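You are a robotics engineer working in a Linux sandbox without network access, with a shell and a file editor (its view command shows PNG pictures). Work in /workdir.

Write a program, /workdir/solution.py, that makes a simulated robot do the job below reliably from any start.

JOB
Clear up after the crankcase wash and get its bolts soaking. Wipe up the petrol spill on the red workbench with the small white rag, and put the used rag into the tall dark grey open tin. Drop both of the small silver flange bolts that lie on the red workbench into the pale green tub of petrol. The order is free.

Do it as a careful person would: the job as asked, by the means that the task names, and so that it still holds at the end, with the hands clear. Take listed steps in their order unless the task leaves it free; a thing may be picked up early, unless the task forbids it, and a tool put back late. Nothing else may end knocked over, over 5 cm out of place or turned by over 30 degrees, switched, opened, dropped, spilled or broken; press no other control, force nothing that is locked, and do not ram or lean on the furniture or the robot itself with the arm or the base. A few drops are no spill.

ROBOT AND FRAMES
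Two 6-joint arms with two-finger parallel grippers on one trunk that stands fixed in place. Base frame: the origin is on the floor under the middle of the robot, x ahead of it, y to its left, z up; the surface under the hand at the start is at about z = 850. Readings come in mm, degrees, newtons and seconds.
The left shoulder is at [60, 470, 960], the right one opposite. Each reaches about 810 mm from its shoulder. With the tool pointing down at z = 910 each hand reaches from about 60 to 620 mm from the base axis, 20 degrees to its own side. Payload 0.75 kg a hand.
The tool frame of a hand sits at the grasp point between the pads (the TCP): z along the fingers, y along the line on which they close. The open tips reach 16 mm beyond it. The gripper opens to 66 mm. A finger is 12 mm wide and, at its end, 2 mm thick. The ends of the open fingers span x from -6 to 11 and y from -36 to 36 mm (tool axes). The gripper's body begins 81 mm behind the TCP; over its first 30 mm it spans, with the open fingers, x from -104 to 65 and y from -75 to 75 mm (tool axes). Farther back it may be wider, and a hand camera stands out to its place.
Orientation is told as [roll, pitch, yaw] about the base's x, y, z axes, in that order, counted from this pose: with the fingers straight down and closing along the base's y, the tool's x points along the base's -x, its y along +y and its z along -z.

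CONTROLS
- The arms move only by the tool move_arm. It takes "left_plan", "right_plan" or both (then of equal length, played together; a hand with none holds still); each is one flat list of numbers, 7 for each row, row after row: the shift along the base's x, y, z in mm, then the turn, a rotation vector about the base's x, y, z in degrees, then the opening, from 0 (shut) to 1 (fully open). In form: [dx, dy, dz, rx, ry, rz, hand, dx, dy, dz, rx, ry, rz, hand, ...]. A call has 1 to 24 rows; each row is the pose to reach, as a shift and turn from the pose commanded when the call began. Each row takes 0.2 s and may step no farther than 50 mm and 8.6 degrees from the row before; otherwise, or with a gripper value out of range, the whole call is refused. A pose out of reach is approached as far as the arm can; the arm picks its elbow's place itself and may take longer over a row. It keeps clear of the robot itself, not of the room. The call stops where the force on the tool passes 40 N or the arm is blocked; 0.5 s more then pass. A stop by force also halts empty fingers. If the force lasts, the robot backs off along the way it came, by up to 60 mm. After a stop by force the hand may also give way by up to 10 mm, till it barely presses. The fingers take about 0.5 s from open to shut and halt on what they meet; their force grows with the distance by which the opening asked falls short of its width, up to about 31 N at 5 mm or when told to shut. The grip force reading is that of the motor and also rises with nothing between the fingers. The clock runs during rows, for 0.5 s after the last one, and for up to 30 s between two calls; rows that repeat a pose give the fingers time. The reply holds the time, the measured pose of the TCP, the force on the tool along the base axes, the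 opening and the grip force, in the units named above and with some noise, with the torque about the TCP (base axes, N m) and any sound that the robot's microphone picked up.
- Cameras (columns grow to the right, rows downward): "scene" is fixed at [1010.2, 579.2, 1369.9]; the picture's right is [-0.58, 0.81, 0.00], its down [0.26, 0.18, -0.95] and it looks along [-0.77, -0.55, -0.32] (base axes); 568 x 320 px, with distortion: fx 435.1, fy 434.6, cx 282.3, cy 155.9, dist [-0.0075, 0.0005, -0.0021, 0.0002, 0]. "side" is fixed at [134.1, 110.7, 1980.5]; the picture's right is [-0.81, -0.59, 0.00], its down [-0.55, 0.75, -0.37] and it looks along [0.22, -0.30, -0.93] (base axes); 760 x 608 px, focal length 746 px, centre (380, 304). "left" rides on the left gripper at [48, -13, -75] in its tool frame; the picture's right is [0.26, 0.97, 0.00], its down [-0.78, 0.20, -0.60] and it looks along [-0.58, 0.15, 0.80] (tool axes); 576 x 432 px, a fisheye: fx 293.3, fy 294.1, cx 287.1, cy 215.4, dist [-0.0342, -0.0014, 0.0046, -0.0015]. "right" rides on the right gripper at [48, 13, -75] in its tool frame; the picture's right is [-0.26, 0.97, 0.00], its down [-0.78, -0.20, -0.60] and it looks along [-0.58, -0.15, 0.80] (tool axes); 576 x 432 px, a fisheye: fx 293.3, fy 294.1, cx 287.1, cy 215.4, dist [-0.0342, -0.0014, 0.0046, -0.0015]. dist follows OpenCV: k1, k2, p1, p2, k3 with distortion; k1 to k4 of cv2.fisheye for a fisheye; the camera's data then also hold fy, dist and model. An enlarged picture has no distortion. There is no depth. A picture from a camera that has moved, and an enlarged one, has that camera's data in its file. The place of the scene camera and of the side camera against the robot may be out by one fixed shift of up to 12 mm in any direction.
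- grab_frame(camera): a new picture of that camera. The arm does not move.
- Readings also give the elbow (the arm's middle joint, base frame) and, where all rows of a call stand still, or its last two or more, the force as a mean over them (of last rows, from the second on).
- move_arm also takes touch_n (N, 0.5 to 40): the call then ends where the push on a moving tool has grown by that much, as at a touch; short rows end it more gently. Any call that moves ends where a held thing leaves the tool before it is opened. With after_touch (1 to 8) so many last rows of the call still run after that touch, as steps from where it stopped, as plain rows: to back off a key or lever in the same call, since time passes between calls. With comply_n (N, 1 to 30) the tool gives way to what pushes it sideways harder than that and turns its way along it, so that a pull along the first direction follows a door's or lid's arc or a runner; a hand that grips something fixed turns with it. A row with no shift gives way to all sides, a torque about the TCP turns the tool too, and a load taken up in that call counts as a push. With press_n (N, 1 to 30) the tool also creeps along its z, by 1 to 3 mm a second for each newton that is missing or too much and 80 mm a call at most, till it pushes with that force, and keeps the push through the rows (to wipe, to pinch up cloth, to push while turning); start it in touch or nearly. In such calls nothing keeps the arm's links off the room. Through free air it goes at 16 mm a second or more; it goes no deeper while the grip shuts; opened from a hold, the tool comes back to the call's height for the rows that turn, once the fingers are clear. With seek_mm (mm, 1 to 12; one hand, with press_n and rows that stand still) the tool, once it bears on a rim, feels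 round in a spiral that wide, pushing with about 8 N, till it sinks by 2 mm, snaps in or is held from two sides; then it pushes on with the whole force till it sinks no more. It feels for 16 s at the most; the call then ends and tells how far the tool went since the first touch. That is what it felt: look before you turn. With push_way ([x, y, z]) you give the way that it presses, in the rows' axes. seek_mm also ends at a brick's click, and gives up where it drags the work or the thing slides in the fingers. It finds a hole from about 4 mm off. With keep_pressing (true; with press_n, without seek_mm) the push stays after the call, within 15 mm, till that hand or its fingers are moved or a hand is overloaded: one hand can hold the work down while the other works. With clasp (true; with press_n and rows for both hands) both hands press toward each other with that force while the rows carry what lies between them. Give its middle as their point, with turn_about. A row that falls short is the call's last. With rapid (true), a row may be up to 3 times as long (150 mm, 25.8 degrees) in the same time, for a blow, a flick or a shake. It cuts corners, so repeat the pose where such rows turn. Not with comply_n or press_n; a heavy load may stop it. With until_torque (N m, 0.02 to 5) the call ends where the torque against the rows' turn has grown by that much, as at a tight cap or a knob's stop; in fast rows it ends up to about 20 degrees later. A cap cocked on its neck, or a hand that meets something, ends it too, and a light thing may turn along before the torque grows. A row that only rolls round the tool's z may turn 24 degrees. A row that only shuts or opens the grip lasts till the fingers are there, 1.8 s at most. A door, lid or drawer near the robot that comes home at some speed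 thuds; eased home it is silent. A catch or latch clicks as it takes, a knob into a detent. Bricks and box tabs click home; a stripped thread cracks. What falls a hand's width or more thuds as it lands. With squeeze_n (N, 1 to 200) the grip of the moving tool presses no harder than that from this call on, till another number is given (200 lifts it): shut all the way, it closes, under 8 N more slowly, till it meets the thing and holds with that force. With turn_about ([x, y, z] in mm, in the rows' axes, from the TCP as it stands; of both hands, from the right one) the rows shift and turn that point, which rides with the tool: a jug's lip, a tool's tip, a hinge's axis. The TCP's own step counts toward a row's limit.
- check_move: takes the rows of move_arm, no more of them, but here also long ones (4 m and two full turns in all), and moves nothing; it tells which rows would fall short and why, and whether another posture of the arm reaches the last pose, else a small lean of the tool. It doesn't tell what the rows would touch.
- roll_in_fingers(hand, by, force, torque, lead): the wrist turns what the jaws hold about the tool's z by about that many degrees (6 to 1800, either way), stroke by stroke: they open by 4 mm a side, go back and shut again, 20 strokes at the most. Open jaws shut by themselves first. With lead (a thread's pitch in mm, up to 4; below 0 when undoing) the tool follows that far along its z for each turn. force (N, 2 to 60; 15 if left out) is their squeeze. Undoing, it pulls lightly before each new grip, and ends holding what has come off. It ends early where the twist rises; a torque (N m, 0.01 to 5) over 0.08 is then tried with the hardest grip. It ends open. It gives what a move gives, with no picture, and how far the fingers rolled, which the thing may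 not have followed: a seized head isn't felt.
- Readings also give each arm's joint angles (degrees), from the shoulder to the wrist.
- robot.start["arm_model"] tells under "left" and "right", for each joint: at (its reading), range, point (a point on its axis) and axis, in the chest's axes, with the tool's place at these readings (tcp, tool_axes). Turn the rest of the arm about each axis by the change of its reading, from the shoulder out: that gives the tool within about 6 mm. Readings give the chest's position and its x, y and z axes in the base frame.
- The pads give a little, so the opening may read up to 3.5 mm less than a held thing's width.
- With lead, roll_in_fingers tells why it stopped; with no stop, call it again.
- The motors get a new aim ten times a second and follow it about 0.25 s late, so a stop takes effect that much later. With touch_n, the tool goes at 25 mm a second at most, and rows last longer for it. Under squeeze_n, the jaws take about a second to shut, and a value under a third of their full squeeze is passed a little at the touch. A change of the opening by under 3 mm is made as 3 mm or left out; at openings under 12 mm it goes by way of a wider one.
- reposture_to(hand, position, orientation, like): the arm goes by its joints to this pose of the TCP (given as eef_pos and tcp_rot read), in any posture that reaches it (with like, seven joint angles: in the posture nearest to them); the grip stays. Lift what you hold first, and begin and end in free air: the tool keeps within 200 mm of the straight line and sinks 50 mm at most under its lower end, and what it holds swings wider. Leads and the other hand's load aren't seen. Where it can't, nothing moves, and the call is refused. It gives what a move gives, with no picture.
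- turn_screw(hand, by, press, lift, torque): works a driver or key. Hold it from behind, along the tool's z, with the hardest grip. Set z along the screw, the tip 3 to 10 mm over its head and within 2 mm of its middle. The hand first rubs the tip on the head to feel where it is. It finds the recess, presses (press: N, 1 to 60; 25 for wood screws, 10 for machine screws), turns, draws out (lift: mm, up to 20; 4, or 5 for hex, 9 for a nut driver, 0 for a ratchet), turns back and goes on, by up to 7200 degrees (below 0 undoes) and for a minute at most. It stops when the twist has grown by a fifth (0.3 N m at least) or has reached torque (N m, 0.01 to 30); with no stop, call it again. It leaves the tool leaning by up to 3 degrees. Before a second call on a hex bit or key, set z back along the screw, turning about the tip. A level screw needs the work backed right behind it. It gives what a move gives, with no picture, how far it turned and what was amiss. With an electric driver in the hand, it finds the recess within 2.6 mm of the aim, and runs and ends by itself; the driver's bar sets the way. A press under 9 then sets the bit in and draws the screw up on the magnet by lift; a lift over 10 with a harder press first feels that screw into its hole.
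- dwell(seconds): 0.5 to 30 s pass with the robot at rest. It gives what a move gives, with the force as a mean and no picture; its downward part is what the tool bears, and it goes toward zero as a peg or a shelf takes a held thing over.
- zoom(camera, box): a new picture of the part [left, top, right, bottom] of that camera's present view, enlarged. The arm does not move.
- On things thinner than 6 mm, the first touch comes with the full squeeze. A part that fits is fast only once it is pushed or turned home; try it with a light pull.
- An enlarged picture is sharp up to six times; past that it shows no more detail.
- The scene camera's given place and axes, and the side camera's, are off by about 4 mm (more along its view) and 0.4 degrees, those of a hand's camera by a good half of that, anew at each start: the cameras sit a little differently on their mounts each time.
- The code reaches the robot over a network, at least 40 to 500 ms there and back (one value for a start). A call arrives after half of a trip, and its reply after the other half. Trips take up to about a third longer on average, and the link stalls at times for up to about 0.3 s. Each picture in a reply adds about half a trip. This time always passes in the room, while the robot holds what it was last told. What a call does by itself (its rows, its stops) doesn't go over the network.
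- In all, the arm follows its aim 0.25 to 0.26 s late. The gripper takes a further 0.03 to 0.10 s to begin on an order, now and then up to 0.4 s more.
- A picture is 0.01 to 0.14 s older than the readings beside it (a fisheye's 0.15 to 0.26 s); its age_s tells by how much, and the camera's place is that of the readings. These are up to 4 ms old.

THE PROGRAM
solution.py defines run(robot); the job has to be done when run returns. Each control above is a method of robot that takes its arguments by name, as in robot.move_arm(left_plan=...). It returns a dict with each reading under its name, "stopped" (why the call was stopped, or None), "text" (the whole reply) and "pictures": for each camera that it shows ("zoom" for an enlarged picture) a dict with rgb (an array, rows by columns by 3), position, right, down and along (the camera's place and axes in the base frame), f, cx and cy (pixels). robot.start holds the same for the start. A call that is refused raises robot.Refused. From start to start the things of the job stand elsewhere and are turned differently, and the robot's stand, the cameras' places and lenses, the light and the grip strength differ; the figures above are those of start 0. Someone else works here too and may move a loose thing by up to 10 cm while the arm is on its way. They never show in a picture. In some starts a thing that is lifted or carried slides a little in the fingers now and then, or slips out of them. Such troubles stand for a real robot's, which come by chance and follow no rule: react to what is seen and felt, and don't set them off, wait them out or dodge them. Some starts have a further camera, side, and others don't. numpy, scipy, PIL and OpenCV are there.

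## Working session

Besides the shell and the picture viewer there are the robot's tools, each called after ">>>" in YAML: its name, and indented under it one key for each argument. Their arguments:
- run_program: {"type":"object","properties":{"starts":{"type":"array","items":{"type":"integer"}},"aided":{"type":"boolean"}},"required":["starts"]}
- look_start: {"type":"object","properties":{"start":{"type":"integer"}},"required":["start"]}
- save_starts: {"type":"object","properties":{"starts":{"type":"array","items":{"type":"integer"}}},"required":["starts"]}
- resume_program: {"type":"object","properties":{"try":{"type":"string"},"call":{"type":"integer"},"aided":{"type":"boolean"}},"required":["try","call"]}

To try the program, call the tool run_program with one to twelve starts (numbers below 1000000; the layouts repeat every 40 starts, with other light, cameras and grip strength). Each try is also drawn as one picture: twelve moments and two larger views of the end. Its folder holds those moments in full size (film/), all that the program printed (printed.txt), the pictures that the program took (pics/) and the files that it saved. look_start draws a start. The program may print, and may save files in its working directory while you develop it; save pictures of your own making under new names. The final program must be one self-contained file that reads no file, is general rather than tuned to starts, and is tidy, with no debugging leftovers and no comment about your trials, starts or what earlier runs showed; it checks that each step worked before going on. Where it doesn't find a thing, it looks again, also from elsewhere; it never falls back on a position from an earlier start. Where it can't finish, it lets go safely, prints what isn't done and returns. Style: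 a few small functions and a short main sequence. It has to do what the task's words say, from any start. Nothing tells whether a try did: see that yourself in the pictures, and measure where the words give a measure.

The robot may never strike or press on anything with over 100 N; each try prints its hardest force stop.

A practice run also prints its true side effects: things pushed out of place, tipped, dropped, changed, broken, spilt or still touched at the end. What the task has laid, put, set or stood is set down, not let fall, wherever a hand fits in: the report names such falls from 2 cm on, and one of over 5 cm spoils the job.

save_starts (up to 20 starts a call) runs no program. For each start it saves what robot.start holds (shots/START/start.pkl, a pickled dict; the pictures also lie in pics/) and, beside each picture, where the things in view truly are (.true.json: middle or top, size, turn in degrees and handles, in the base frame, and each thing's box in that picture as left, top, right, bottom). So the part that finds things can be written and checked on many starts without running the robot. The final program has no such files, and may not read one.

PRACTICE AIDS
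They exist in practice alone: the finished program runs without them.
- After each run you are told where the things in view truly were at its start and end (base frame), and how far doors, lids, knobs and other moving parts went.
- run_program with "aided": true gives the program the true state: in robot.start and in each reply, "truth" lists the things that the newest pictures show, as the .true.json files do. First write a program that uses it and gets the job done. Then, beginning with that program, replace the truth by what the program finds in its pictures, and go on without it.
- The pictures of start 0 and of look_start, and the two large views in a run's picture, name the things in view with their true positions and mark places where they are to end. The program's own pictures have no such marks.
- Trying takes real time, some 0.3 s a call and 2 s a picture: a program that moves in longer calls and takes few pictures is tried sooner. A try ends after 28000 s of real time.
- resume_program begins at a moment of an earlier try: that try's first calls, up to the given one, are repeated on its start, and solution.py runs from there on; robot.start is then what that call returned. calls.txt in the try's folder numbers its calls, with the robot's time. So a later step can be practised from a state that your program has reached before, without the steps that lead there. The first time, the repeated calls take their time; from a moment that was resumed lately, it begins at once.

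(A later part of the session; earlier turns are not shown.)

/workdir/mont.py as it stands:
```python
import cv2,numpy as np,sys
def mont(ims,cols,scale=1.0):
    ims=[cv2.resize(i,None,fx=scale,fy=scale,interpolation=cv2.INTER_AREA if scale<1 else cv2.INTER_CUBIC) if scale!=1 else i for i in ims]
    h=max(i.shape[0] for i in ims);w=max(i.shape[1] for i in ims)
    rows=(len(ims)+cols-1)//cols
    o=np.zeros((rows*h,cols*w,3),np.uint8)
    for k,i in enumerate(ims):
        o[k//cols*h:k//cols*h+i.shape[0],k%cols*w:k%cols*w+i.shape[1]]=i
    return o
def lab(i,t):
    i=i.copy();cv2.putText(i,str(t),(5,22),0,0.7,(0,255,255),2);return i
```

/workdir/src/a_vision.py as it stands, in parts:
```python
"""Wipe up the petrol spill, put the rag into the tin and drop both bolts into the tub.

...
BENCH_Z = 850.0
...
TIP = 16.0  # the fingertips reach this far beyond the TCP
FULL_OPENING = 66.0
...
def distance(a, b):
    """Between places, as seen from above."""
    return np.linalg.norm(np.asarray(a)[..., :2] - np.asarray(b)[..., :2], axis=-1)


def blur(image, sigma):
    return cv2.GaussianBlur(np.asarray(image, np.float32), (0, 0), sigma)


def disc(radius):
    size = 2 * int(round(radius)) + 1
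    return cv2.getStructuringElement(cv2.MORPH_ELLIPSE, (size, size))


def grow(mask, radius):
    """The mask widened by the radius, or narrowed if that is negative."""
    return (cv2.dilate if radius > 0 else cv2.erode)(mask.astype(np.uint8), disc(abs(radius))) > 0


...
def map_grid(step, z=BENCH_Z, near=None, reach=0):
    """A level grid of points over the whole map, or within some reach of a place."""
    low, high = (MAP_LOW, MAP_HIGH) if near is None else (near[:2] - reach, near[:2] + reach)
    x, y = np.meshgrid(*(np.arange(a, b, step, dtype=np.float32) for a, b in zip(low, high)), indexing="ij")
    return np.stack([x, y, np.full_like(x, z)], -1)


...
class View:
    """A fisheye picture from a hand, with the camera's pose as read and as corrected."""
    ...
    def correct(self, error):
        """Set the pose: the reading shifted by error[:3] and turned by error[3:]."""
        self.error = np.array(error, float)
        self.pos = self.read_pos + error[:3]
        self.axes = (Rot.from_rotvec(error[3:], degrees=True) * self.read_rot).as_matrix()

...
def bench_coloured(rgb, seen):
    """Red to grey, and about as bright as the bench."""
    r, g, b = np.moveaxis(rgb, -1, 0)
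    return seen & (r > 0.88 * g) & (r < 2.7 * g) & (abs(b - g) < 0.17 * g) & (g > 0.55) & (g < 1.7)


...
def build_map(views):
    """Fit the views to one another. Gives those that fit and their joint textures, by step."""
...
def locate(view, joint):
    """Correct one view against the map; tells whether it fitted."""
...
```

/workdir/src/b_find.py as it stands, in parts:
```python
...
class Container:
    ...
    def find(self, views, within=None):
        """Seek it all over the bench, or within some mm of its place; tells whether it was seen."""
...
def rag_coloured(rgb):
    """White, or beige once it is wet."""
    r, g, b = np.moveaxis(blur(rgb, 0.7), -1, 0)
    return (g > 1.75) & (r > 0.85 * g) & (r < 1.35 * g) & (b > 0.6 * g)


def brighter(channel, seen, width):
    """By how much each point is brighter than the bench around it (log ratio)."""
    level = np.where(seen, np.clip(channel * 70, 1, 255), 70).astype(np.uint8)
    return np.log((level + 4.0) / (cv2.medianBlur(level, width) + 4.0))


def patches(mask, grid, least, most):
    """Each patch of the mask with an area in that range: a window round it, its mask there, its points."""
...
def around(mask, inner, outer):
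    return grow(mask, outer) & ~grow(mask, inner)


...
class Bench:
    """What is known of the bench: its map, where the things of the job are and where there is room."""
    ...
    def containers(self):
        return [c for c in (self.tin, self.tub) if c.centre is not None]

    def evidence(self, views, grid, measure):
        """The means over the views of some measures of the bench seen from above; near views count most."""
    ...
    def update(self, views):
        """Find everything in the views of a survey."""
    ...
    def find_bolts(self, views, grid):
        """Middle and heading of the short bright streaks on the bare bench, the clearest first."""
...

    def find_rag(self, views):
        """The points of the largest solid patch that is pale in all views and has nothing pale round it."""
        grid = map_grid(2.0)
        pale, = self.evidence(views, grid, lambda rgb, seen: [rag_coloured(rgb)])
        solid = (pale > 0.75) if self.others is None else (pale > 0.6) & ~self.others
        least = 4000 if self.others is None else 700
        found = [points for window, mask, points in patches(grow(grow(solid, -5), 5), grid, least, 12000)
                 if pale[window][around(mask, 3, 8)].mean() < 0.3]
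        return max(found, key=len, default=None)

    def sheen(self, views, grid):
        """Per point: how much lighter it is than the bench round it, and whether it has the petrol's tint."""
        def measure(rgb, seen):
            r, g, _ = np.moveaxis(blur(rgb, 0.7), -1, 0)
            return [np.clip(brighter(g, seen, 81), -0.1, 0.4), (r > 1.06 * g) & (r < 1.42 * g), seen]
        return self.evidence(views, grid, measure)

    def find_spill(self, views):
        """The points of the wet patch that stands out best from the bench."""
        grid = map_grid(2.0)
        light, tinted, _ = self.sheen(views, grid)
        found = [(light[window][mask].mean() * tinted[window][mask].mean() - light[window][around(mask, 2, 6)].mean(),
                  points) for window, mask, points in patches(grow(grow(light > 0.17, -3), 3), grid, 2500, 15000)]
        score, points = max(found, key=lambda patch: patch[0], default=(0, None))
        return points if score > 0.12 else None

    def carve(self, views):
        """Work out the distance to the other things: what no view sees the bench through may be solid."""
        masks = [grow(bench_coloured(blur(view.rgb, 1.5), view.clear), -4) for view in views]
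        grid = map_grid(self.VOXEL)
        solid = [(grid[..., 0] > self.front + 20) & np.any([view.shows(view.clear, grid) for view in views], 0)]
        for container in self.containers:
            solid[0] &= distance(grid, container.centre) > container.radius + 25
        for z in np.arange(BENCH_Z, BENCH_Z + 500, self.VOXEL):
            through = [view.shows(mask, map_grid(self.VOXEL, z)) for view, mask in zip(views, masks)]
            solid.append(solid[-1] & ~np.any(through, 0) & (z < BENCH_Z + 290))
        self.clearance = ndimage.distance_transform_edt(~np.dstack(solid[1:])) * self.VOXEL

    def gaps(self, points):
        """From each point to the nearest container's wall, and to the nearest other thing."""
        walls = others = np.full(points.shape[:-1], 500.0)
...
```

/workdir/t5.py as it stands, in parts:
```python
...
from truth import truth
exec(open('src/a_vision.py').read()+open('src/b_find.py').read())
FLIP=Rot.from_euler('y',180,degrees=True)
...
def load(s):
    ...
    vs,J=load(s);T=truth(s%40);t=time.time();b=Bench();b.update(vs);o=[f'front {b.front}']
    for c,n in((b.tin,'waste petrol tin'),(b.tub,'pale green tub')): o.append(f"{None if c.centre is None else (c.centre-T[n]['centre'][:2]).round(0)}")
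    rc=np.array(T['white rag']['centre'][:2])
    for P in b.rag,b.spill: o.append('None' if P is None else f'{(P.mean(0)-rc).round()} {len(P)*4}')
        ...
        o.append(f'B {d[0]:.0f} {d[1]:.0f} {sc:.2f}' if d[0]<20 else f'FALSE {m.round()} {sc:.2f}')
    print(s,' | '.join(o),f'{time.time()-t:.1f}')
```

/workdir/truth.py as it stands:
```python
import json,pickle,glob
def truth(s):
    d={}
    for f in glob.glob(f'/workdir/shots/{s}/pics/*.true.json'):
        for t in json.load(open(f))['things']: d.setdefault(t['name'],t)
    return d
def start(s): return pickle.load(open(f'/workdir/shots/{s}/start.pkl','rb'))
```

```bash
cd /workdir; python3 - <<'E'
s=open('src/b_find.py').read()
a=s.index('    def find_rag(self, views):');b=s.index('    def carve(self, views):')
s=s[:a]+'''    def find_rag(self, views):
        """The points of the patch that is pale in all views, with the least that is pale round it."""
        grid = map_grid(2.0)
        pale, smooth = self.evidence(views, grid, lambda rgb, seen: [
            rag_coloured(rgb), cv2.morphologyEx(np.log(blur(rgb[..., 1], 0.7)), cv2.MORPH_GRADIENT, disc(1)) < 0.15])
        if self.others is None:  # it still lies flat, and the other pale things are not known yet
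            solid, least = (pale > 0.75) & (smooth > 0.75), 4000
        else:
            solid, least = (pale > 0.6) & ~self.others, 700
        found = [(pale[window][around(mask, 4, 9)].mean(), points)
                 for window, mask, points in patches(grow(grow(solid, -5), 5), grid, least, 12000)]
        doubt, points = min(found, key=lambda patch: patch[0], default=(1, None))
        return points if doubt < 0.28 else None

    def sheen(self, views, grid):
        """Per point: how much lighter it is than the bench round it, how red, how bare, and if it is seen."""
        return self.evidence(views, grid, lambda rgb, seen: [
            np.clip(brighter(blur(rgb[..., 1], 0.7), seen, 81), -0.1, 0.4), np.log(rgb[..., 0] / rgb[..., 1]),
            bench_coloured(rgb, seen), seen])

    def find_spill(self, views):
        """The points of the light, pinkish patch that stands out best from the bare bench."""
        grid = map_grid(2.0)
        light, red, bare, seen = self.sheen(views, grid)
        found = []
        for window, mask, points in patches(grow(grow(light > 0.14, -4), 4), grid, 2500, 15000):
            ring = around(mask, 2, 8) & (seen[window] > 0.5)
            if ring.any() and bare[window][ring].mean() > 0.9 and points[:, 0].min() > self.front:
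                found.append((light[window][mask].mean() - light[window][ring].mean()
                              + 2 * np.median(red[window][mask]), points))
        score, points = max(found, key=lambda patch: patch[0], default=(0, None))
        return points if score > 0.3 else None

    def still_wet(self, views):
        """The points of the spill that are still wet, and the share of the spill that the views show."""
        grid = map_grid(1.0, near=self.spill.mean(0), reach=130)
        light, red, bare, seen = self.sheen(views, grid)
        spill = np.zeros(light.shape, bool)
        spill[tuple(np.rint(self.spill - grid[0, 0, :2]).astype(int).T)] = True
        wet = grow(grow((light > 0.2) & grow(spill, 20), -4), 4)
        return grid[wet][:, :2].astype(float), (seen[spill] > 0.5).mean()

'''+s[b:]
open('src/b_find.py','w').write(s)
E
cat > src/c_move.py <<'E'


# ---------------------------------------------------------------- moving the arms
# A pose is the place of the fingertips and a stance: the hand's lean toward x and toward y, and its yaw.

DOWN = Rot.from_euler("y", 180, degrees=True)
UPPER_ARM, FOREARM, WRIST, REACH = 306.0, 300.0, 216.0, 588.0
ROOM = 24.0  # wanted between the arm and a container
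TIGHT = 15.0  # a pose that lacks more room or reach than this is not used
FINGER_BALLS = np.array([(0, 2, 10, 6), (2, 7, -8, 10), (3, 14, -30, 15), (-3, 20, -55, 24)], float)  # x, y, z, radius
BODY_BALLS = np.array([(x, y, -96, 15) for x in (-30, 10, 50) for y in (-60, -20, 20, 60)]
                      + [(x, y, -96, 15) for x in (-60, -89) for y in (-25, 25)]
                      + [(48, 0, -85, 25), (0, -35, -135, 40), (0, 35, -135, 40), (0, 0, -195, 48)], float)


class Upset(Exception):
    """Something is not as expected, so the bench has to be looked over anew."""


def turn_of(poses):
    poses = np.asarray(poses, float)
    lean, yaw = poses[..., [4, 3, 5]] * [-1, 1, 0], poses[..., 3:] * [0, 0, 1]
    return Rot.from_rotvec(lean, degrees=True) * Rot.from_rotvec(yaw, degrees=True) * DOWN


def way(degrees):
    return np.array([np.cos(np.radians(degrees)), np.sin(np.radians(degrees))])


def at_height(pose, z):
    return np.array([*pose[:2], z, *pose[3:]])


def in_steps(poses, step):
    """The path through the poses, after the first, in steps of at most that many mm and 7 degrees."""
    path = []
    for a, b in zip(poses, poses[1:]):
        turn = np.linalg.norm((b - a)[3:5]) + abs((b - a)[5])
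        count = int(max(np.linalg.norm((b - a)[:3]) / step, turn / 7)) + 1
        path.extend(np.linspace(a, b, count + 1)[1:])
    return np.array(path)


def level_stances(yaws, rolls=(0,)):
    """Stances in which both fingertips are at the same height."""
    return np.array([[*(pitch * way(yaw) + roll * way(yaw + 90)), yaw]
                     for yaw in yaws for pitch in range(-40, 41, 5) for roll in rolls])


FREE_STANCES = np.array([[*(lean * way(side)), yaw] for yaw in range(-180, 181, 30) for lean in (0, 12, 24, 36, 48)
                         for side in range(0, 360 if lean else 1, 30)])


class Arm:
    """One arm, with the correction that turns its readings into the true pose of the hand."""

    def __init__(self, robot, bench, name):
        self.robot, self.bench, self.name = robot, bench, name
        self.side = 1 if name == "left" else -1
        self.shoulder = np.add(robot.start["arm_model"][name]["point"][1], robot.start["chest position"])
        self.offset, self.twist = np.zeros(3), Rot.identity()
        self.opening, self.load = FULL_OPENING, None
        self.read(robot.start)

    def read(self, reply):
        self.tcp, self.width = np.array(reply[f"{self.name}_eef_pos"]), reply[f"{self.name}_width"]
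        self.turn = Rot.from_euler("xyz", reply[f"{self.name}_tcp_rot"], degrees=True) * DOWN

    def azimuth(self, places):
        return np.degrees(np.arctan2(places[..., 1] - self.shoulder[1], places[..., 0] - self.shoulder[0]))

    @property
    def pose(self):
        turn = self.twist * self.turn
        tip, back = self.tcp + self.offset + turn.apply([0, 0, TIP]), turn.apply([0, 0, -1])
        lean = back[:2] / (np.linalg.norm(back[:2]) + 1e-9) * np.degrees(np.arccos(min(back[2], 1)))
        yaw = (turn_of([0, 0, 0, *lean, 0]).inv() * turn).as_rotvec(degrees=True)[2]
        return np.array([*tip, *lean, self.azimuth(tip) + (180 - yaw - self.azimuth(tip)) % 360 - 180])

    @property
    def hang(self):
        """How far the load may reach below the fingertips."""
        return {"rag": 65.0, "bolt": 15.0, None: 0.0}[self.load]

    def strain(self, poses, opening):
        """By how many mm each pose lacks reach or room."""
        axes = turn_of(poses).as_matrix()
        wrist = poses[:, :3] - WRIST * axes[..., 2]
        out, span = wrist - self.shoulder, np.linalg.norm(wrist - self.shoulder, axis=1)
        rise = np.arcsin(out[:, 2] / span) + np.arccos(
            np.clip((UPPER_ARM ** 2 + span ** 2 - FOREARM ** 2) / (2 * UPPER_ARM * span), -1, 1))
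        elbow = self.shoulder + UPPER_ARM * np.c_[(way(self.azimuth(wrist)) * np.cos(rise)).T, np.sin(rise)]
        bend = np.degrees(np.arccos(np.clip(np.sum((wrist - elbow) * axes[..., 2], 1) / FOREARM, -1, 1)))
        beyond = np.max([span - REACH, bend - 120, 20 - bend, abs(poses[:, 5] - self.azimuth(wrist)) - 140], 0)
        fingers = FINGER_BALLS + [0, opening / 2, 0, 0]
        balls = np.vstack([fingers, fingers * [1, -1, 1, 1], BODY_BALLS])
        points = np.hstack([poses[:, None, :3] + (balls[:, :3] - [0, 0, TIP]) @ axes.transpose(0, 2, 1),
                            wrist[:, None] + np.array([[0.15], [0.3], [0.5], [0.7]]) * (elbow - wrist)[:, None]])
        radii, body = np.r_[balls[:, 3], [38] * 4], np.s_[:, 2 * len(fingers):]
        walls, others = (gap - radii for gap in self.bench.gaps(points))
        gap = np.minimum(walls.min(1), (points[..., 2] - radii - BENCH_Z)[body].min(1))
        return 3 * beyond.clip(0) + (ROOM - gap).clip(0) + 0.4 * (ROOM - others[body].min(1)).clip(0)

    def plan(self, places, stances, opening, steadiness=0.3):
        """The poses at a row of places that are best off for reach, room and sight; their strains and mean cost."""
        poses = np.dstack(np.broadcast_arrays(np.array(places)[:, None], stances[None]))
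        strains = self.strain(poses.reshape(-1, 6), opening).reshape(poses.shape[:2])
        glance = np.degrees(np.arccos(-turn_of(poses[0]).apply([-0.6, 0, 0.8])[:, 2]))
        costs = (strains + strains ** 2 / 20 + 0.12 * distance(stances, [0, 0]) + 0.15 * (glance - 50).clip(0)
                 + 0.02 * abs(stances[:, 2] - self.azimuth(poses[0, 0])))
        change = steadiness * np.linalg.norm(stances[:, None] - stances, axis=-1)
        for i in range(len(costs) - 2, -1, -1):
            costs[i] += (costs[i + 1] + change).min(1)
        chosen = [costs[0].argmin()]
        for row in costs[1:]:
            chosen.append((row + change[chosen[-1]]).argmin())
        index = np.arange(len(chosen)), chosen
        return poses[index], strains[index], costs[0].min() / len(costs)

    def within_reach(self, pose):
        """The pose drawn toward the shoulder, if it is too far out."""
        out = pose[:3] - turn_of(pose).apply([0, 0, WRIST]) - self.shoulder
        share = np.sqrt(max(REACH ** 2 - out[2] ** 2, 0)) / np.hypot(*out[:2])
        return pose - np.r_[out[:2] * max(1 - share, 0), 0, 0, 0, 0]

    def follow(self, poses, step=35, hold=1, **options):
        """Move through the poses. Raises Upset if the arm is stopped or loses its load."""
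        path = in_steps([self.pose, *poses], step)
        path = np.vstack([path] + [path[-1]] * hold)
        tcp, turn = self.tcp, self.turn
        for part in np.array_split(path, (len(path) + 19) // 20):
            tcps = part[:, :3] - turn_of(part).apply([0, 0, TIP]) - self.offset
            turns = self.twist.inv() * turn_of(part)
            rows = np.c_[tcps - tcp, (turns * turn.inv()).as_rotvec(degrees=True),
                         np.full(len(part), self.opening / FULL_OPENING)]
            reply = self.robot.move_arm(**{f"{self.name}_plan": rows.ravel().tolist()}, **options)
            self.read(reply)
            tcp, turn = tcps[-1], turns[-1]
            if self.load and self.width < 0.4:
                lost, self.load = self.load, None
                raise Upset(f"the {lost} slipped out of the fingers")
            if reply["stopped"]:
                raise Upset(f"the {self.name} arm was stopped: {reply['stopped']}")

    def press(self, poses, force, **options):
        self.follow(poses, press_n=force, push_way=[0, 0, -1], **options)

    def go(self, goal):
        """Rise, cross and come down to the goal, by the lowest route that has room."""
        start, routes = self.pose, []
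        for extra, share in itertools.product(range(0, 241, 30), (0.5, 0.15, 0.85)):
            height = max(start[2], goal[2]) + extra
            up, down = (self.within_reach(at_height(pose, height)) for pose in (start, goal))
            turning = np.r_[(up + down)[:3] / 2, up[3:] + share * (down - up)[3:]]
            path = in_steps([start, up, turning, down, goal], 15)
            under = self.bench.gaps(path[:, :3] - [0, 0, self.hang])[0]
            lack = self.strain(path, self.opening) + (ROOM + self.hang / 3 - under).clip(0)
            routes.append((np.sum(lack ** 2) / 20 + extra / 10 + abs(share - 0.5), [up], [turning, down], [goal]))
        for leg in min(routes, key=lambda route: route[0])[1:]:
            if np.linalg.norm(leg[-1] - self.pose) > 4:
                self.follow(leg)

    def look(self):
        """Take a picture with the hand's camera and correct the hand's pose by it, if it fits the map."""
        picture = self.robot.grab_frame(camera=self.name)["pictures"][self.name]
        in_the_way = [self.tcp + self.turn.apply((np.array(hull) + [0, self.width / 2, 0]) * [1, side, 1])
                      for hull in FINGER_HULLS for side in (-1, 1)]
        if self.load == "rag":
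            in_the_way.append(self.tcp + np.array([[*(radius * way(angle)), z] for angle in range(0, 360, 60)
                                                   for radius, z in ((20, -10), (55, -80))]))
        view = View(picture, in_the_way)
        lever = view.read_pos - self.tcp
        known = np.r_[self.offset + self.twist.apply(lever) - lever, self.twist.as_rotvec(degrees=True)]
        view.correct(known)
        view.fitted = bool(self.bench.joint) and locate(view, self.bench.joint)
        if not view.fitted:
            view.correct(known)
        self.twist = Rot.from_rotvec(view.error[3:], degrees=True)
        self.offset = view.pos - self.twist.apply(lever) - self.tcp
        return view

    def let_go(self, opening):
        self.load, self.opening = None, opening
        self.follow([self.pose], hold=4)

    def park(self):
        self.go(np.array([300.0, self.side * 470.0, 1140.0, 0, 0, 0]))
E
cat > src/d_task.py <<'E'


# ---------------------------------------------------------------- the job

SURVEY = [(290, 400, 1104, 0, 10), (280, 130, 1094, 20, 10), (390, 160, 1074, 15, 0),  # x, y, z, yaw, lean; left arm
          (350, 140, 1074, 75, 8), (370, 310, 1094, 75, 12), (350, 470, 1104, 75, 12)]
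BOLT_OPENING, RAG_OPENING = 28.0, 40.0


def survey(bench, arms, attempt):
    """Look the bench over with both hands, from somewhat other places at each attempt."""
    views, vary = [], (0, 1, -1)[attempt % 3]
    for arm in arms:
        arm.park()
    for arm in arms:
        arm.opening = arm.opening if arm.load else FULL_OPENING
        for x, y, z, yaw, lean in SURVEY:
            yaw = -arm.side * (yaw + 12 * vary)
            arm.go(np.array([x - 15 * abs(vary), arm.side * (y + 25 * vary), z + arm.hang / 3, *(lean * way(yaw)), yaw]))
            views.append(arm.look())
        arm.park()
    if bench.joint:
        views = [view for view in views if view.fitted]
    else:
        views, bench.joint = build_map(views)
    if not views:
        raise Upset("the bench was not recognised")
    bench.update(views)
    if len(bench.containers) < 2:
        raise Upset("the tin or the tub was not seen")


def plan_grasp(arm, place, stances, opening):
    """The pose in which to come down on a place of the bench, and its cost; no pose if there is no way."""
    poses, strains, cost = arm.plan([[*place, BENCH_Z + up] for up in (0, 30, 60)], stances, opening, steadiness=9)
    return (poses[0], cost) if strains.max() < TIGHT else (None, np.inf)


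def plan_delivery(arm, container, hang, depth):
    """The poses from above a container down into it, as deep as there is room, and their cost."""
    heights = np.r_[container.top + hang + 25, np.arange(container.top - 10, container.top - depth - 1, -10)]
    poses, strains, cost = arm.plan([[*container.centre, z] for z in heights], FREE_STANCES, 20)
    count = np.argmax(np.r_[strains >= TIGHT, True])
    return (poses[:count], min(cost, 60)) if count > 1 else (None, 100)


def choose_arm(arms, place, stances, opening, container, hang):
    """The arm that is best placed to take a thing and bring it to the container."""
    costs = [plan_grasp(arm, place, stances, opening)[1] + plan_delivery(arm, container, hang, 20)[1] for arm in arms]
    if min(costs) == np.inf:
        raise Upset("no hand gets at the thing")
    return arms[int(np.argmin(costs))]


def pinch(arm, pose, force, load, least_width):
    """Come down on the bench, shut the fingers there and lift; checks that they hold something."""
    arm.follow([at_height(pose, BENCH_Z + 7)], step=15)
    arm.press([arm.pose], force, hold=5)
    arm.opening = 0.0
    arm.press([arm.pose], force, hold=5)
    arm.follow([arm.within_reach(at_height(pose, BENCH_Z + 70))], step=15)
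    if arm.width < least_width:
        arm.let_go(BOLT_OPENING)
        raise Upset(f"the fingers missed the {load}")
    arm.load = load


def bolt_stances(heading):
    return level_stances(heading + np.array([-360, -180, 0, 180, 360]), rolls=(0, -6, 6))


def take_bolt(bench, arms):
    """Pick up a bolt across its shank, aiming anew at each look on the way down."""
    if not bench.bolts:
        raise Upset("a bolt was not seen")
    place, heading, _ = bench.bolts.pop(0)
    arm = choose_arm(arms, place, bolt_stances(heading), BOLT_OPENING, bench.tub, 15)
    arm.opening = BOLT_OPENING
    for height in (80, 35, None):
        pose, _ = plan_grasp(arm, place, bolt_stances(heading), BOLT_OPENING)
        if pose is None:
            raise Upset("the hand does not get at the bolt")
        if height:
            arm.go(arm.within_reach(at_height(pose, BENCH_Z + height)))
            seen = bench.find_bolts([arm.look()], map_grid(1.0, BENCH_Z + 5, place, 70))
            seen = [bolt for bolt in seen if distance(bolt[0], place) < height / 3]
            if not seen:
                raise Upset("the bolt is no longer where it was")
            place, heading, _ = seen[0]
    pinch(arm, pose, 2, "bolt", 2.0)
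    return arm


def take_rag(bench, arms):
    """Pinch up the rag near its middle."""
    if bench.rag is None:
        raise Upset("the rag was not seen")
    place, stances = bench.rag.mean(0), level_stances(range(-180, 181, 10))
    arm = choose_arm(arms, place, stances, RAG_OPENING, bench.tin, 65)
    pose, _ = plan_grasp(arm, place, stances, RAG_OPENING)
    arm.opening = RAG_OPENING
    for height in (100, 45):
        arm.go(arm.within_reach(at_height(pose, BENCH_Z + height)))
        grid = map_grid(2.0, near=place, reach=70)
        pale, seen = bench.evidence([arm.look()], grid, lambda rgb, seen: [rag_coloured(rgb), seen])
        cells = tuple(np.rint((bench.rag - grid[0, 0, :2]) / 2).astype(int).clip(0, 69).T)
        if pale[cells].sum() < 0.7 * seen[cells].sum():
            raise Upset("the rag is no longer where it was")
    pinch(arm, pose, 6, "rag", 0.4)
    return arm


def lanes(bench, wet, direction):
    """A to-and-fro path on the bench over the wet points that keeps off the containers."""
    axes = np.array([way(direction), way(direction + 90)])
    along, across = axes @ wet.T
    places = []
    for lane, offset in enumerate(np.linspace(across.min(), across.max(), int(np.ptp(across) / 15) + 2)):
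        near = along[abs(across - offset) < 12]
        if len(near):
            run = np.linspace(near.min() - 12, near.max() + 12, int(np.ptp(near) / 15) + 3)
            places += [[a, offset] @ axes for a in run[::-1 if lane % 2 else 1]]
    places = np.array(places)
    for c in bench.containers:
        places = c.centre + (places - c.centre) * ((c.radius + 32) / distance(places, c.centre)).clip(1)[:, None]
    return np.c_[places, np.full(len(places), BENCH_Z + 2)]


def rub(bench, arm, wet, direction):
    """Press the rag on the bench and pass it over the wet points once."""
    poses, strains, _ = arm.plan(lanes(bench, wet, direction), FREE_STANCES, 3)
    poses = poses[strains < TIGHT]
    if not len(poses):
        raise Upset("the hand does not get at the spill")
    arm.go(at_height(poses[0], BENCH_Z + 70))
    arm.look()
    arm.follow([at_height(poses[0], BENCH_Z + 10)], step=15)
    arm.press([arm.pose], 3, hold=4)
    arm.press([at_height(pose, arm.pose[2]) for pose in poses], 3, step=12)
    arm.follow([arm.within_reach(at_height(arm.pose, BENCH_Z + 80))], step=20)


def wet_points(bench, arm):
    """Look at the spill from beside the hanging rag, from as many sides as it takes; gives what is still wet."""
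    middle, views = bench.spill.mean(0), []
    plans = [arm.plan([[*(middle - 120 * way(side)), BENCH_Z + 100]],
                      level_stances([side - 70, side + 70, side - 290, side + 290])[8::17], 3)
             for side in range(-150, 181, 30)]
    for poses, strains, _ in sorted(plans, key=lambda plan: plan[2])[:4]:
        if strains[0] < TIGHT:
            arm.go(poses[0])
            views.append(arm.look())
            wet, share = bench.still_wet(views)
            if share > 0.95:
                return wet
    raise Upset("the spill's place could not be seen")


def wipe(bench, arm):
    """Wipe the spill both ways, then whatever is left of it; tells whether the bench is dry."""
    if bench.spill is None:
        raise Upset("the spill was not seen")
    rub(bench, arm, bench.spill, 0)
    wet = bench.spill
    for direction in (90, 45, 135, 0):
        rub(bench, arm, wet, direction)
        wet = wet_points(bench, arm)
        if not len(wet):
            return True
    return False


def set_down(bench, arm, arms):
    """Lay the load on a free spot of the bench that both arms reach."""
    spots = map_grid(10.0).reshape(-1, 3)
    room = [spots[:, 0] - bench.front + 20, bench.gaps(spots)[1]]
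    room += [distance(spots, c.centre) - c.radius - 30 for c in bench.containers]
    room += [650 - distance(spots, each.shoulder) for each in arms]
    room += [distance(spots, bolt[0]) for bolt in bench.bolts]
    pose, _ = plan_grasp(arm, spots[np.argmax(np.min(room, 0)), :2], level_stances(range(-180, 181, 30)), RAG_OPENING)
    if pose is None:
        raise Upset("there is no free spot on the bench")
    arm.go(at_height(pose, BENCH_Z + 70))
    arm.look()
    arm.follow([at_height(pose, BENCH_Z + 8)], step=15)
    arm.press([arm.pose], 2, hold=3)
    arm.let_go(RAG_OPENING)
    arm.follow([at_height(pose, BENCH_Z + 70)], step=15)


def deliver(bench, arm, arms, container, depth):
    """Lower the load into the container and let go there."""
    for last in (False, True):
        poses, _ = plan_delivery(arm, container, arm.hang, depth)
        if poses is None:
            set_down(bench, arm, arms)
            raise Upset(f"the {container.name} is out of this arm's reach")
        arm.go(poses[0])
        if not last and not container.find([arm.look()], within=15):
            raise Upset(f"the {container.name} is no longer where it was")
    arm.follow(poses[1:], step=15)
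    arm.let_go(26.0)
    arm.follow(poses[-2::-1], step=15)


def holder(arms, load):
    return next((arm for arm in arms if arm.load == load), None)


def work(bench, arms, to_do):
    """Do what is still to do, striking off each step that has worked."""
    while "soak a bolt" in to_do:
        arm = holder(arms, "bolt") or take_bolt(bench, arms)
        deliver(bench, arm, arms, bench.tub, 20)
        to_do.remove("soak a bolt")
        arm.park()
    if "put the rag into the tin" in to_do:
        arm = holder(arms, "rag") or take_rag(bench, arms)
        if "wipe up the spill" in to_do and wipe(bench, arm):
            to_do.remove("wipe up the spill")
        deliver(bench, arm, arms, bench.tin, 60)
        to_do.remove("put the rag into the tin")
        arm.look()


def run(robot):
    bench = Bench()
    arms = [Arm(robot, bench, name) for name in ("right", "left")]
    to_do = ["soak a bolt", "soak a bolt", "wipe up the spill", "put the rag into the tin"]
    for attempt in range(6):
        try:
            survey(bench, arms, attempt)
            work(bench, arms, to_do)
            break
        except Upset as upset:
            print(f"Looking again: {upset}.")
    for arm in arms:
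        arm.park()
    print("Not done: " + ", ".join(to_do) if to_do else "All done.")
E
cat > src/x_debug.py <<'E'


# ---- development logging (not part of the final program)
import pickle, time, traceback
TXT=open('log.txt','w'); PICS=[]; STATE={}
def say(*a): print(*a,file=TXT,flush=True)
def rnd(x,n=0): return np.round(np.array(x,float),n).tolist() if n else np.round(np.array(x,float)).astype(int).tolist()
class Spy:
    def __init__(s,r): s.r=r;s.start=r.start;s.Refused=r.Refused;s.last=None;s.truth={};s.n=0
    def __getattr__(s,k):
        def f(**kw):
            o=getattr(s.r,k)(**kw);s.last=o;s.n+=1
            if k=='move_arm':
                s.move=o
                if 'sound' in o['text'].lower() or 'heard' in o['text'].lower(): say('      SOUND',[l for l in o['text'].split('\n') if 'sound' in l.lower() or 'heard' in l.lower()])
            for t in o.get('truth',[]) or []:
                c=np.array(t['centre'])
                if t['name'] in s.truth and np.linalg.norm(c-s.truth[t['name']])>8: say('      TRUTH moved',t['name'],rnd(s.truth[t['name']]),rnd(c))
                s.truth[t['name']]=c
            return o
        return f
def wrap(owner,name,after):
    g=getattr(owner,name) if not isinstance(owner,dict) else owner[name]
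    def f(*a,**k):
        try: r=g(*a,**k)
        except Upset as e:
            after(e,*a,**k);raise
        after(r,*a,**k);return r
    if isinstance(owner,dict): owner[name]=f
    else: setattr(owner,name,f)
def _follow(r,arm,poses,**k):
    o=arm.robot.move;p=arm.pose
    say(f"{arm.robot.n} t{o['t']:.0f} {arm.name[0]} {len(poses)} at",rnd(p),'err',rnd(p-poses[-1]),'F',rnd(o[arm.name+'_force']),'w',arm.width,o[arm.name+'_finger_force'],'P' if 'press_n' in k else '',r or '')
def _look(v,arm):
    pic=dict(arm.robot.last['pictures'][arm.name]);PICS.append(dict(pic=pic,error=v.error,clear=np.packbits(v.clear),pose=arm.pose,hand=arm.name,load=arm.load,truth=arm.robot.last.get('truth')));v.id=len(PICS)-1
    say(f'   look {v.id}',v.fitted,rnd(v.error,1),'true',rnd(arm.pose,1))
def _update(r,b,views):
    say('   SURVEY',[v.id for v in views],'tin',b.tin.centre,'tub',b.tub.centre,'rag',None if b.rag is None else (rnd(b.rag.mean(0)),len(b.rag)*4),'spill',None if b.spill is None else (rnd(b.spill.mean(0)),len(b.spill)*4),'front',b.front)
    for v in views: PICS[v.id]['error']=v.error
    STATE.setdefault('surveys',[]).append([v.id for v in views]);STATE['bench']={k:v for k,v in b.__dict__.items() if k in('joint','spill','others','front')}
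wrap(Arm,'follow',_follow);wrap(Arm,'look',_look);wrap(Bench,'update',_update)
wrap(Bench,'find_bolts',lambda r,*a:say('   bolts',[(rnd(b[0],1),round(b[1]),round(float(b[2]),2)) for b in r]))
wrap(Bench,'still_wet',lambda r,*a:say('   wet',len(r[0]),round(r[1],2),rnd(r[0].mean(0)) if len(r[0]) else ''))
wrap(Container,'likeness',lambda r,c,*a:say('   like',c.name,round(float(r.max()),2)))
wrap(Container,'find',lambda r,c,*a,**k:say('   find',c.name,r,c.centre))
for _n in('survey','take_bolt','take_rag','pinch','rub','wipe','deliver','set_down'):
    wrap(globals(),_n,lambda r,*a,_n=_n,**k:say('== END',_n,r if isinstance(r,(Upset,bool)) else ''))
_run=run
def run(robot):
    t=time.time()
    try: _run(Spy(robot))
    except Exception: say(traceback.format_exc());print(traceback.format_exc()[-600:])
    finally:
        for p in PICS:
            if p['pic']['rgb'].ndim==3: p['pic']['rgb']=cv2.imencode('.png',p['pic']['rgb'])[1]
        pickle.dump(dict(pics=PICS,**STATE),open('log.pkl','wb'));say('real',round(time.time()-t),'cpu',round(time.process_time()))
E
cat > build.sh <<'E'
cd /workdir; cat src/a_vision.py src/b_find.py src/c_move.py src/d_task.py > final.py; if [ "$1" = final ]; then cp final.py solution.py; else cat final.py src/x_debug.py > solution.py; fi
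E
cat > fake.py <<'E'
# offline planner check with true places
import sys,time
from truth import *
exec(open('final.py').read())
class R: pass
for s in range(20):
    T=truth(s);r=R();r.start=start(s);b=Bench();t=time.time()
    b.tin.centre=np.array(T['waste petrol tin']['centre'][:2]);b.tub.centre=np.array(T['pale green tub']['centre'][:2])
    arms=[Arm(r,b,n) for n in('right','left')];o=[]
    f=lambda p:'None' if p is None else str(np.round(p[2:]).astype(int).tolist()).replace(' ','')
    for n in T:
        if 'bolt' in n:
            p=np.array(T[n]['centre'][:2]);st=bolt_stances(T[n]['yaw']);a=choose_arm(arms,p,st,28,b.tub,15)
            g=plan_grasp(a,p,st,28)[0];d=plan_delivery(a,b.tub,15,20)[0];o.append(f"B {a.name[0]} {f(g)} {'RELAY' if d is None else f(d[-1])}")
    p=np.array(T['white rag']['centre'][:2]);st=level_stances(range(-180,181,10));a=choose_arm(arms,p,st,40,b.tin,65)
    g=plan_grasp(a,p,st,40)[0];d=plan_delivery(a,b.tin,65,60)[0];o.append(f"R {a.name[0]} {f(g)} {'RELAY' if d is None else f(d[0])+f(d[-1])}")
    G=map_grid(2.).reshape(-1,3)[:,:2];c=p+[-203,-28];W=G[np.hypot(*((G-c)/[42,57]).T)<1]
    for di in(0,90):
        P,S,_=a.plan(lanes(b,W,di),FREE_STANCES,3);o.append(f"W {len(P)} s{S.max():.0f} lean{distance(P[:,3:],[0,0]).max():.0f} ch{np.abs(np.diff(P[:,3:],axis=0)).sum():.0f}")
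    print(s,' | '.join(o),f'{time.time()-t:.1f}')
print([a.pose.round(1) for a in arms],r.start['right_eef_pos'],r.start['right_tcp_rot'])
E
bash build.sh; python3 fake.py; python3 t5.py
```

```text
0 B r [850,0,0,64] [915,-12,-21,60] | B r [850,-3,5,27] [915,-12,-21,60] | R r [850,-17,-10,30] [1090,0,0,30][950,0,0,30] | W 66 s0 lean0 ch30 | W 62 s0 lean12 ch73 1.0
1 B l [850,0,0,-53] [915,0,0,-60] | B l [850,-3,5,-150] [915,0,0,-60] | R r [850,-22,-12,30] [1090,0,0,0][950,0,0,0] | W 66 s0 lean0 ch0 | W 63 s0 lean0 ch0 0.8
2 B l [850,-3,7,-18] [915,0,0,-60] | B l [850,0,31,78] [915,0,0,-60] | R r [850,-26,-15,30] [1090,0,0,30][950,0,0,30] | W 66 s0 lean12 ch42 | W 62 s1 lean24 ch188 0.8
3 B l [850,3,-16,-59] [915,0,0,-30] | B l [850,0,0,-109] [915,0,0,-30] | R l [850,-22,12,-30] [1090,-24,42,-60][980,-18,31,-60] | W 66 s0 lean0 ch0 | W 62 s0 lean0 ch0 0.9
4 B l [850,0,0,-10] [915,0,0,0] | B l [850,1,12,-128] [915,0,0,0] | R l [850,-22,12,-30] [1090,-12,21,-60][950,-6,10,-60] | W 66 s1 lean24 ch98 | W 62 s1 lean24 ch213 0.9
5 B l [850,0,0,-14] [915,0,0,0] | B l [850,0,0,5] [915,0,0,0] | R l [850,-22,12,-30] [1090,-12,21,-60][950,-6,10,-60] | W 66 s1 lean12 ch49 | W 62 s4 lean12 ch66 0.9
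6 B l [850,0,0,20] [915,0,0,0] | B l [850,-6,0,-90] [915,0,0,0] | R l [850,-22,12,-30] [1090,-18,31,-60][950,-6,10,-60] | W 66 s1 lean36 ch49 | W 62 s5 lean36 ch279 0.9
7 B l [850,0,0,-69] [915,0,0,-60] | B l [850,-9,39,-86] [915,0,0,-60] | R r [850,-34,-6,10] [1090,0,0,30][950,0,0,30] | W 66 s4 lean36 ch148 | W 62 s1 lean36 ch361 0.9
8 B l [850,0,0,-10] [915,0,0,-30] | B l [850,0,0,-45] [915,0,0,-30] | R l [850,-22,12,-30] [1090,-24,42,-60][980,-18,31,-60] | W 66 s1 lean36 ch36 | W 62 s3 lean36 ch202 0.9
9 B l [850,-1,-12,-126] [915,0,0,-30] | B l [850,0,0,-108] [915,0,0,-30] | R r [850,-26,-15,30] [1090,0,0,0][950,0,0,0] | W 66 s0 lean0 ch0 | W 62 s0 lean0 ch0 0.9
10 B l [850,-7,10,-25] [915,0,0,-60] | B r [850,-7,4,18] [925,-18,-31,60] | R r [850,-26,-15,30] [1090,0,0,30][950,0,0,30] | W 66 s1 lean24 ch54 | W 62 s5 lean24 ch146 0.9
11 B r [850,0,0,27] [925,-18,-31,60] | B l [850,-4,-7,-68] [915,0,0,-60] | R r [850,-38,-14,20] [1090,0,0,30][950,0,0,30] | W 66 s3 lean12 ch52 | W 62 s6 lean12 ch105 0.9
12 B l [850,0,0,-90] [915,0,0,0] | B l [850,-16,14,-24] [915,0,0,0] | R l [850,-22,12,-30] [1090,-12,21,-60][950,-6,10,-60] | W 66 s4 lean12 ch49 | W 62 s3 lean24 ch131 0.9
13 B l [850,-8,-2,-115] [915,0,0,-60] | B l [850,-27,30,-39] [915,0,0,-60] | R r [850,-26,-15,30] [1090,0,0,0][950,0,0,0] | W 66 s0 lean0 ch0 | W 62 s0 lean0 ch0 0.9
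14 B l [850,0,0,-54] [915,0,0,-30] | B l [850,0,0,29] [915,0,0,-30] | R l [850,-22,12,-30] [1090,-18,31,-60][960,-12,21,-60] | W 66 s1 lean36 ch103 | W 62 s6 lean36 ch340 0.9
15 B l [850,0,0,-4] [915,0,0,-60] | B l [850,1,31,-103] [915,0,0,-60] | R r [850,-26,-15,30] [1090,0,0,0][950,0,0,0] | W 66 s0 lean0 ch0 | W 62 s0 lean0 ch0 0.9
16 B l [850,-7,-3,-29] [915,-6,10,-60] | B l [850,-2,6,19] [915,-6,10,-60] | R r [850,-22,-12,30] [1090,0,0,0][950,0,0,0] | W 66 s0 lean0 ch0 | W 63 s0 lean0 ch0 0.9
17 B l [850,40,7,2] [915,0,0,-30] | B l [850,11,-23,-52] [915,0,0,-30] | R l [850,-22,12,-30] [1090,-18,31,-60][960,-12,21,-60] | W 66 s6 lean12 ch78 | W 62 s5 lean24 ch196 0.9
18 B l [850,0,0,33] [915,0,0,-30] | B l [850,-20,7,-4] [915,0,0,-30] | R l [850,-22,12,-30] [1090,-24,42,-60][980,-18,31,-60] | W 66 s0 lean12 ch12 | W 62 s4 lean24 ch172 0.9
19 B l [850,0,0,-148] [915,0,0,-60] | B r [850,0,0,43] [915,-12,-21,60] | R r [850,-17,-10,30] [1090,0,0,30][950,0,0,30] | W 66 s0 lean12 ch16 | W 62 s0 lean12 ch82 0.9
[array([ 2.7880e+02, -2.1820e+02,  1.1718e+03,  3.0000e-01,  4.0000e-01,
        2.0000e-01]), array([ 3.006e+02,  4.701e+02,  1.166e+03,  5.000e-01, -1.000e-01,
        2.000e-01])] [278.9, -218.1, 1187.8] [-0.4, 0.3, 0.2]
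0 front 188.0 | [-6.  6.] | [-4.  1.] | [-5. -1.] 7680 | [-207.  -25.] 6620 | B 5 -1 0.50 | B 7 1 0.45 5.5
6 front 240.0 | [ 4. -0.] | [2. 0.] | [ 5. -4.] 8020 | [-199.  -29.] 6724 | B 3 0 0.53 | B 3 0 0.52 5.4
12 front 236.0 | [-3. -0.] | [-10.  -8.] | [-8. -4.] 7936 | [-208.  -31.] 6412 | B 5 -1 0.55 | B 8 2 0.54 5.3
16 front 244.0 | [8. 3.] | [5. 0.] | [ 6. -3.] 7888 | [-197.  -27.] 6528 | B 6 2 0.50 | B 5 2 0.46 | FALSE [ 652. -286.] 0.35 | FALSE [ 436. -242.] 0.33 5.4
41 front 240.0 | [-0.  6.] | [-2.  4.] | [1. 1.] 7848 | [-203.  -23.] 6480 | FALSE [762. 197.] 0.32 5.3
43 front 236.0 | [-6.  4.] | [-4. -2.] | [-4. -4.] 7672 | [-206.  -27.] 6436 | B 4 1 0.52 | B 4 2 0.49 5.5
45 front 242.0 | [ 2. -0.] | [-3.  0.] | [ 1. -2.] 7812 | [-203.  -28.] 6668 | B 2 2 0.56 | B 1 -2 0.49 5.3
47 front 236.0 | [-4.  6.] | [-6.  4.] | [-3.  1.] 7820 | [-207.  -23.] 6736 | B 6 2 0.56 5.6
48 front 238.0 | [ 2. -2.] | [-0.  4.] | [ 5. -0.] 8128 | [-202.  -26.] 6964 | B 2 2 0.52 | B 6 -1 0.52 5.5
51 front 244.0 | [ 2. -2.] | [ 2. -4.] | [ 4. -7.] 7884 | [-200.  -30.] 6644 | B 6 3 0.58 | B 5 2 0.51 5.5
54 front 242.0 | [ 1. -4.] | [ 2. -2.] | [ 5. -6.] 7920 | [-200.  -30.] 6888 | B 3 -1 0.54 | B 4 -5 0.52 5.3
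59 front 192.0 | [0. 2.] | [-0. -1.] | [ 1. -4.] 7760 | [-203.  -27.] 6564 | FALSE [639. -61.] 0.30 5.4
```

>>> run_program:
  starts: [0]
  aided: true

```text
start 0: the program ran to its end; ended at 718 s after 415 calls; force stops 0; side effects: white rag is still touched; picture: runs/009_start0/film.png
truly, at the start (base frame, mm): white rag middle [590.0, -119.0, 850.0], its own corners [[651.0, -162.0, 851.0], [627.0, -82.0, 850.0], [548.0, -85.0, 850.0], [530.0, -140.0, 850.0]], 100% lying open; waste petrol tin middle [420.0, -363.0, 925.0], turned 2.0 degrees; short flange bolt middle [417.0, -61.0, 857.0], turned -116.0 degrees; pale green tub middle [338.0, 88.0, 893.0], turned -176.0 degrees; medium flange bolt middle [316.0, -250.0, 856.0], turned -153.0 degrees; lid middle [520.0, 470.0, 1065.0], turned 90.0 degrees; motor oil bottle middle [520.0, 470.0, 961.0], turned 90.0 degrees; air valve middle [462.0, -501.0, 976.0], turned to 0.0 degrees (shut 0.0, open 90.0); measuring jug middle [530.0, 310.0, 922.0], turned -70.0 degrees; degreaser spray trigger middle [520.0, 124.0, 1075.0], turned to -0.0 degrees (shut 0.0, open 20.0); degreaser spray middle [520.0, 160.0, 985.0], turned 90.0 degrees
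truly, at the end (base frame, mm): white rag middle [300.0, -470.0, 1129.0], its own corners [[301.0, -481.0, 1085.0], [318.0, -458.0, 1116.0], [290.0, -477.0, 1116.0], [279.0, -440.0, 1147.0]], 27% lying open; waste petrol tin middle [420.0, -363.0, 925.0], turned 2.0 degrees; short flange bolt middle [339.0, 84.0, 860.0], turned -128.0 degrees; pale green tub middle [338.0, 88.0, 893.0], turned -176.0 degrees; medium flange bolt middle [318.0, 78.0, 858.0], turned -103.0 degrees; lid middle [520.0, 470.0, 1065.0], turned 90.0 degrees; air valve middle [462.0, -501.0, 976.0], turned to 0.0 degrees (shut 0.0, open 90.0); motor oil bottle middle [520.0, 470.0, 961.0], turned 90.0 degrees; measuring jug middle [530.0, 310.0, 922.0], turned -70.0 degrees; degreaser spray trigger middle [520.0, 124.0, 1075.0], turned to -0.0 degrees (shut 0.0, open 20.0); degreaser spray middle [520.0, 160.0, 985.0], turned 90.0 degrees
truly, parts that move: air valve turns from 0 (shut) to 90 (open) degrees: 0 at the start, 0 to 0 on the way, 0 at the end; degreaser spray trigger turns from 0 (shut) to 20 (open) degrees: -0 at the start, -0 to -0 on the way, -0 at the end
Looking again: the tin is no longer where it was.
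Looking again: the tin is no longer where it was.
Looking again: the tin is no longer where it was.
Looking again: the tin is no longer where it was.
Looking again: the tin is no longer where it was.
Looking again: the tin is no longer where it was.
Not done: put the rag into the tin
```

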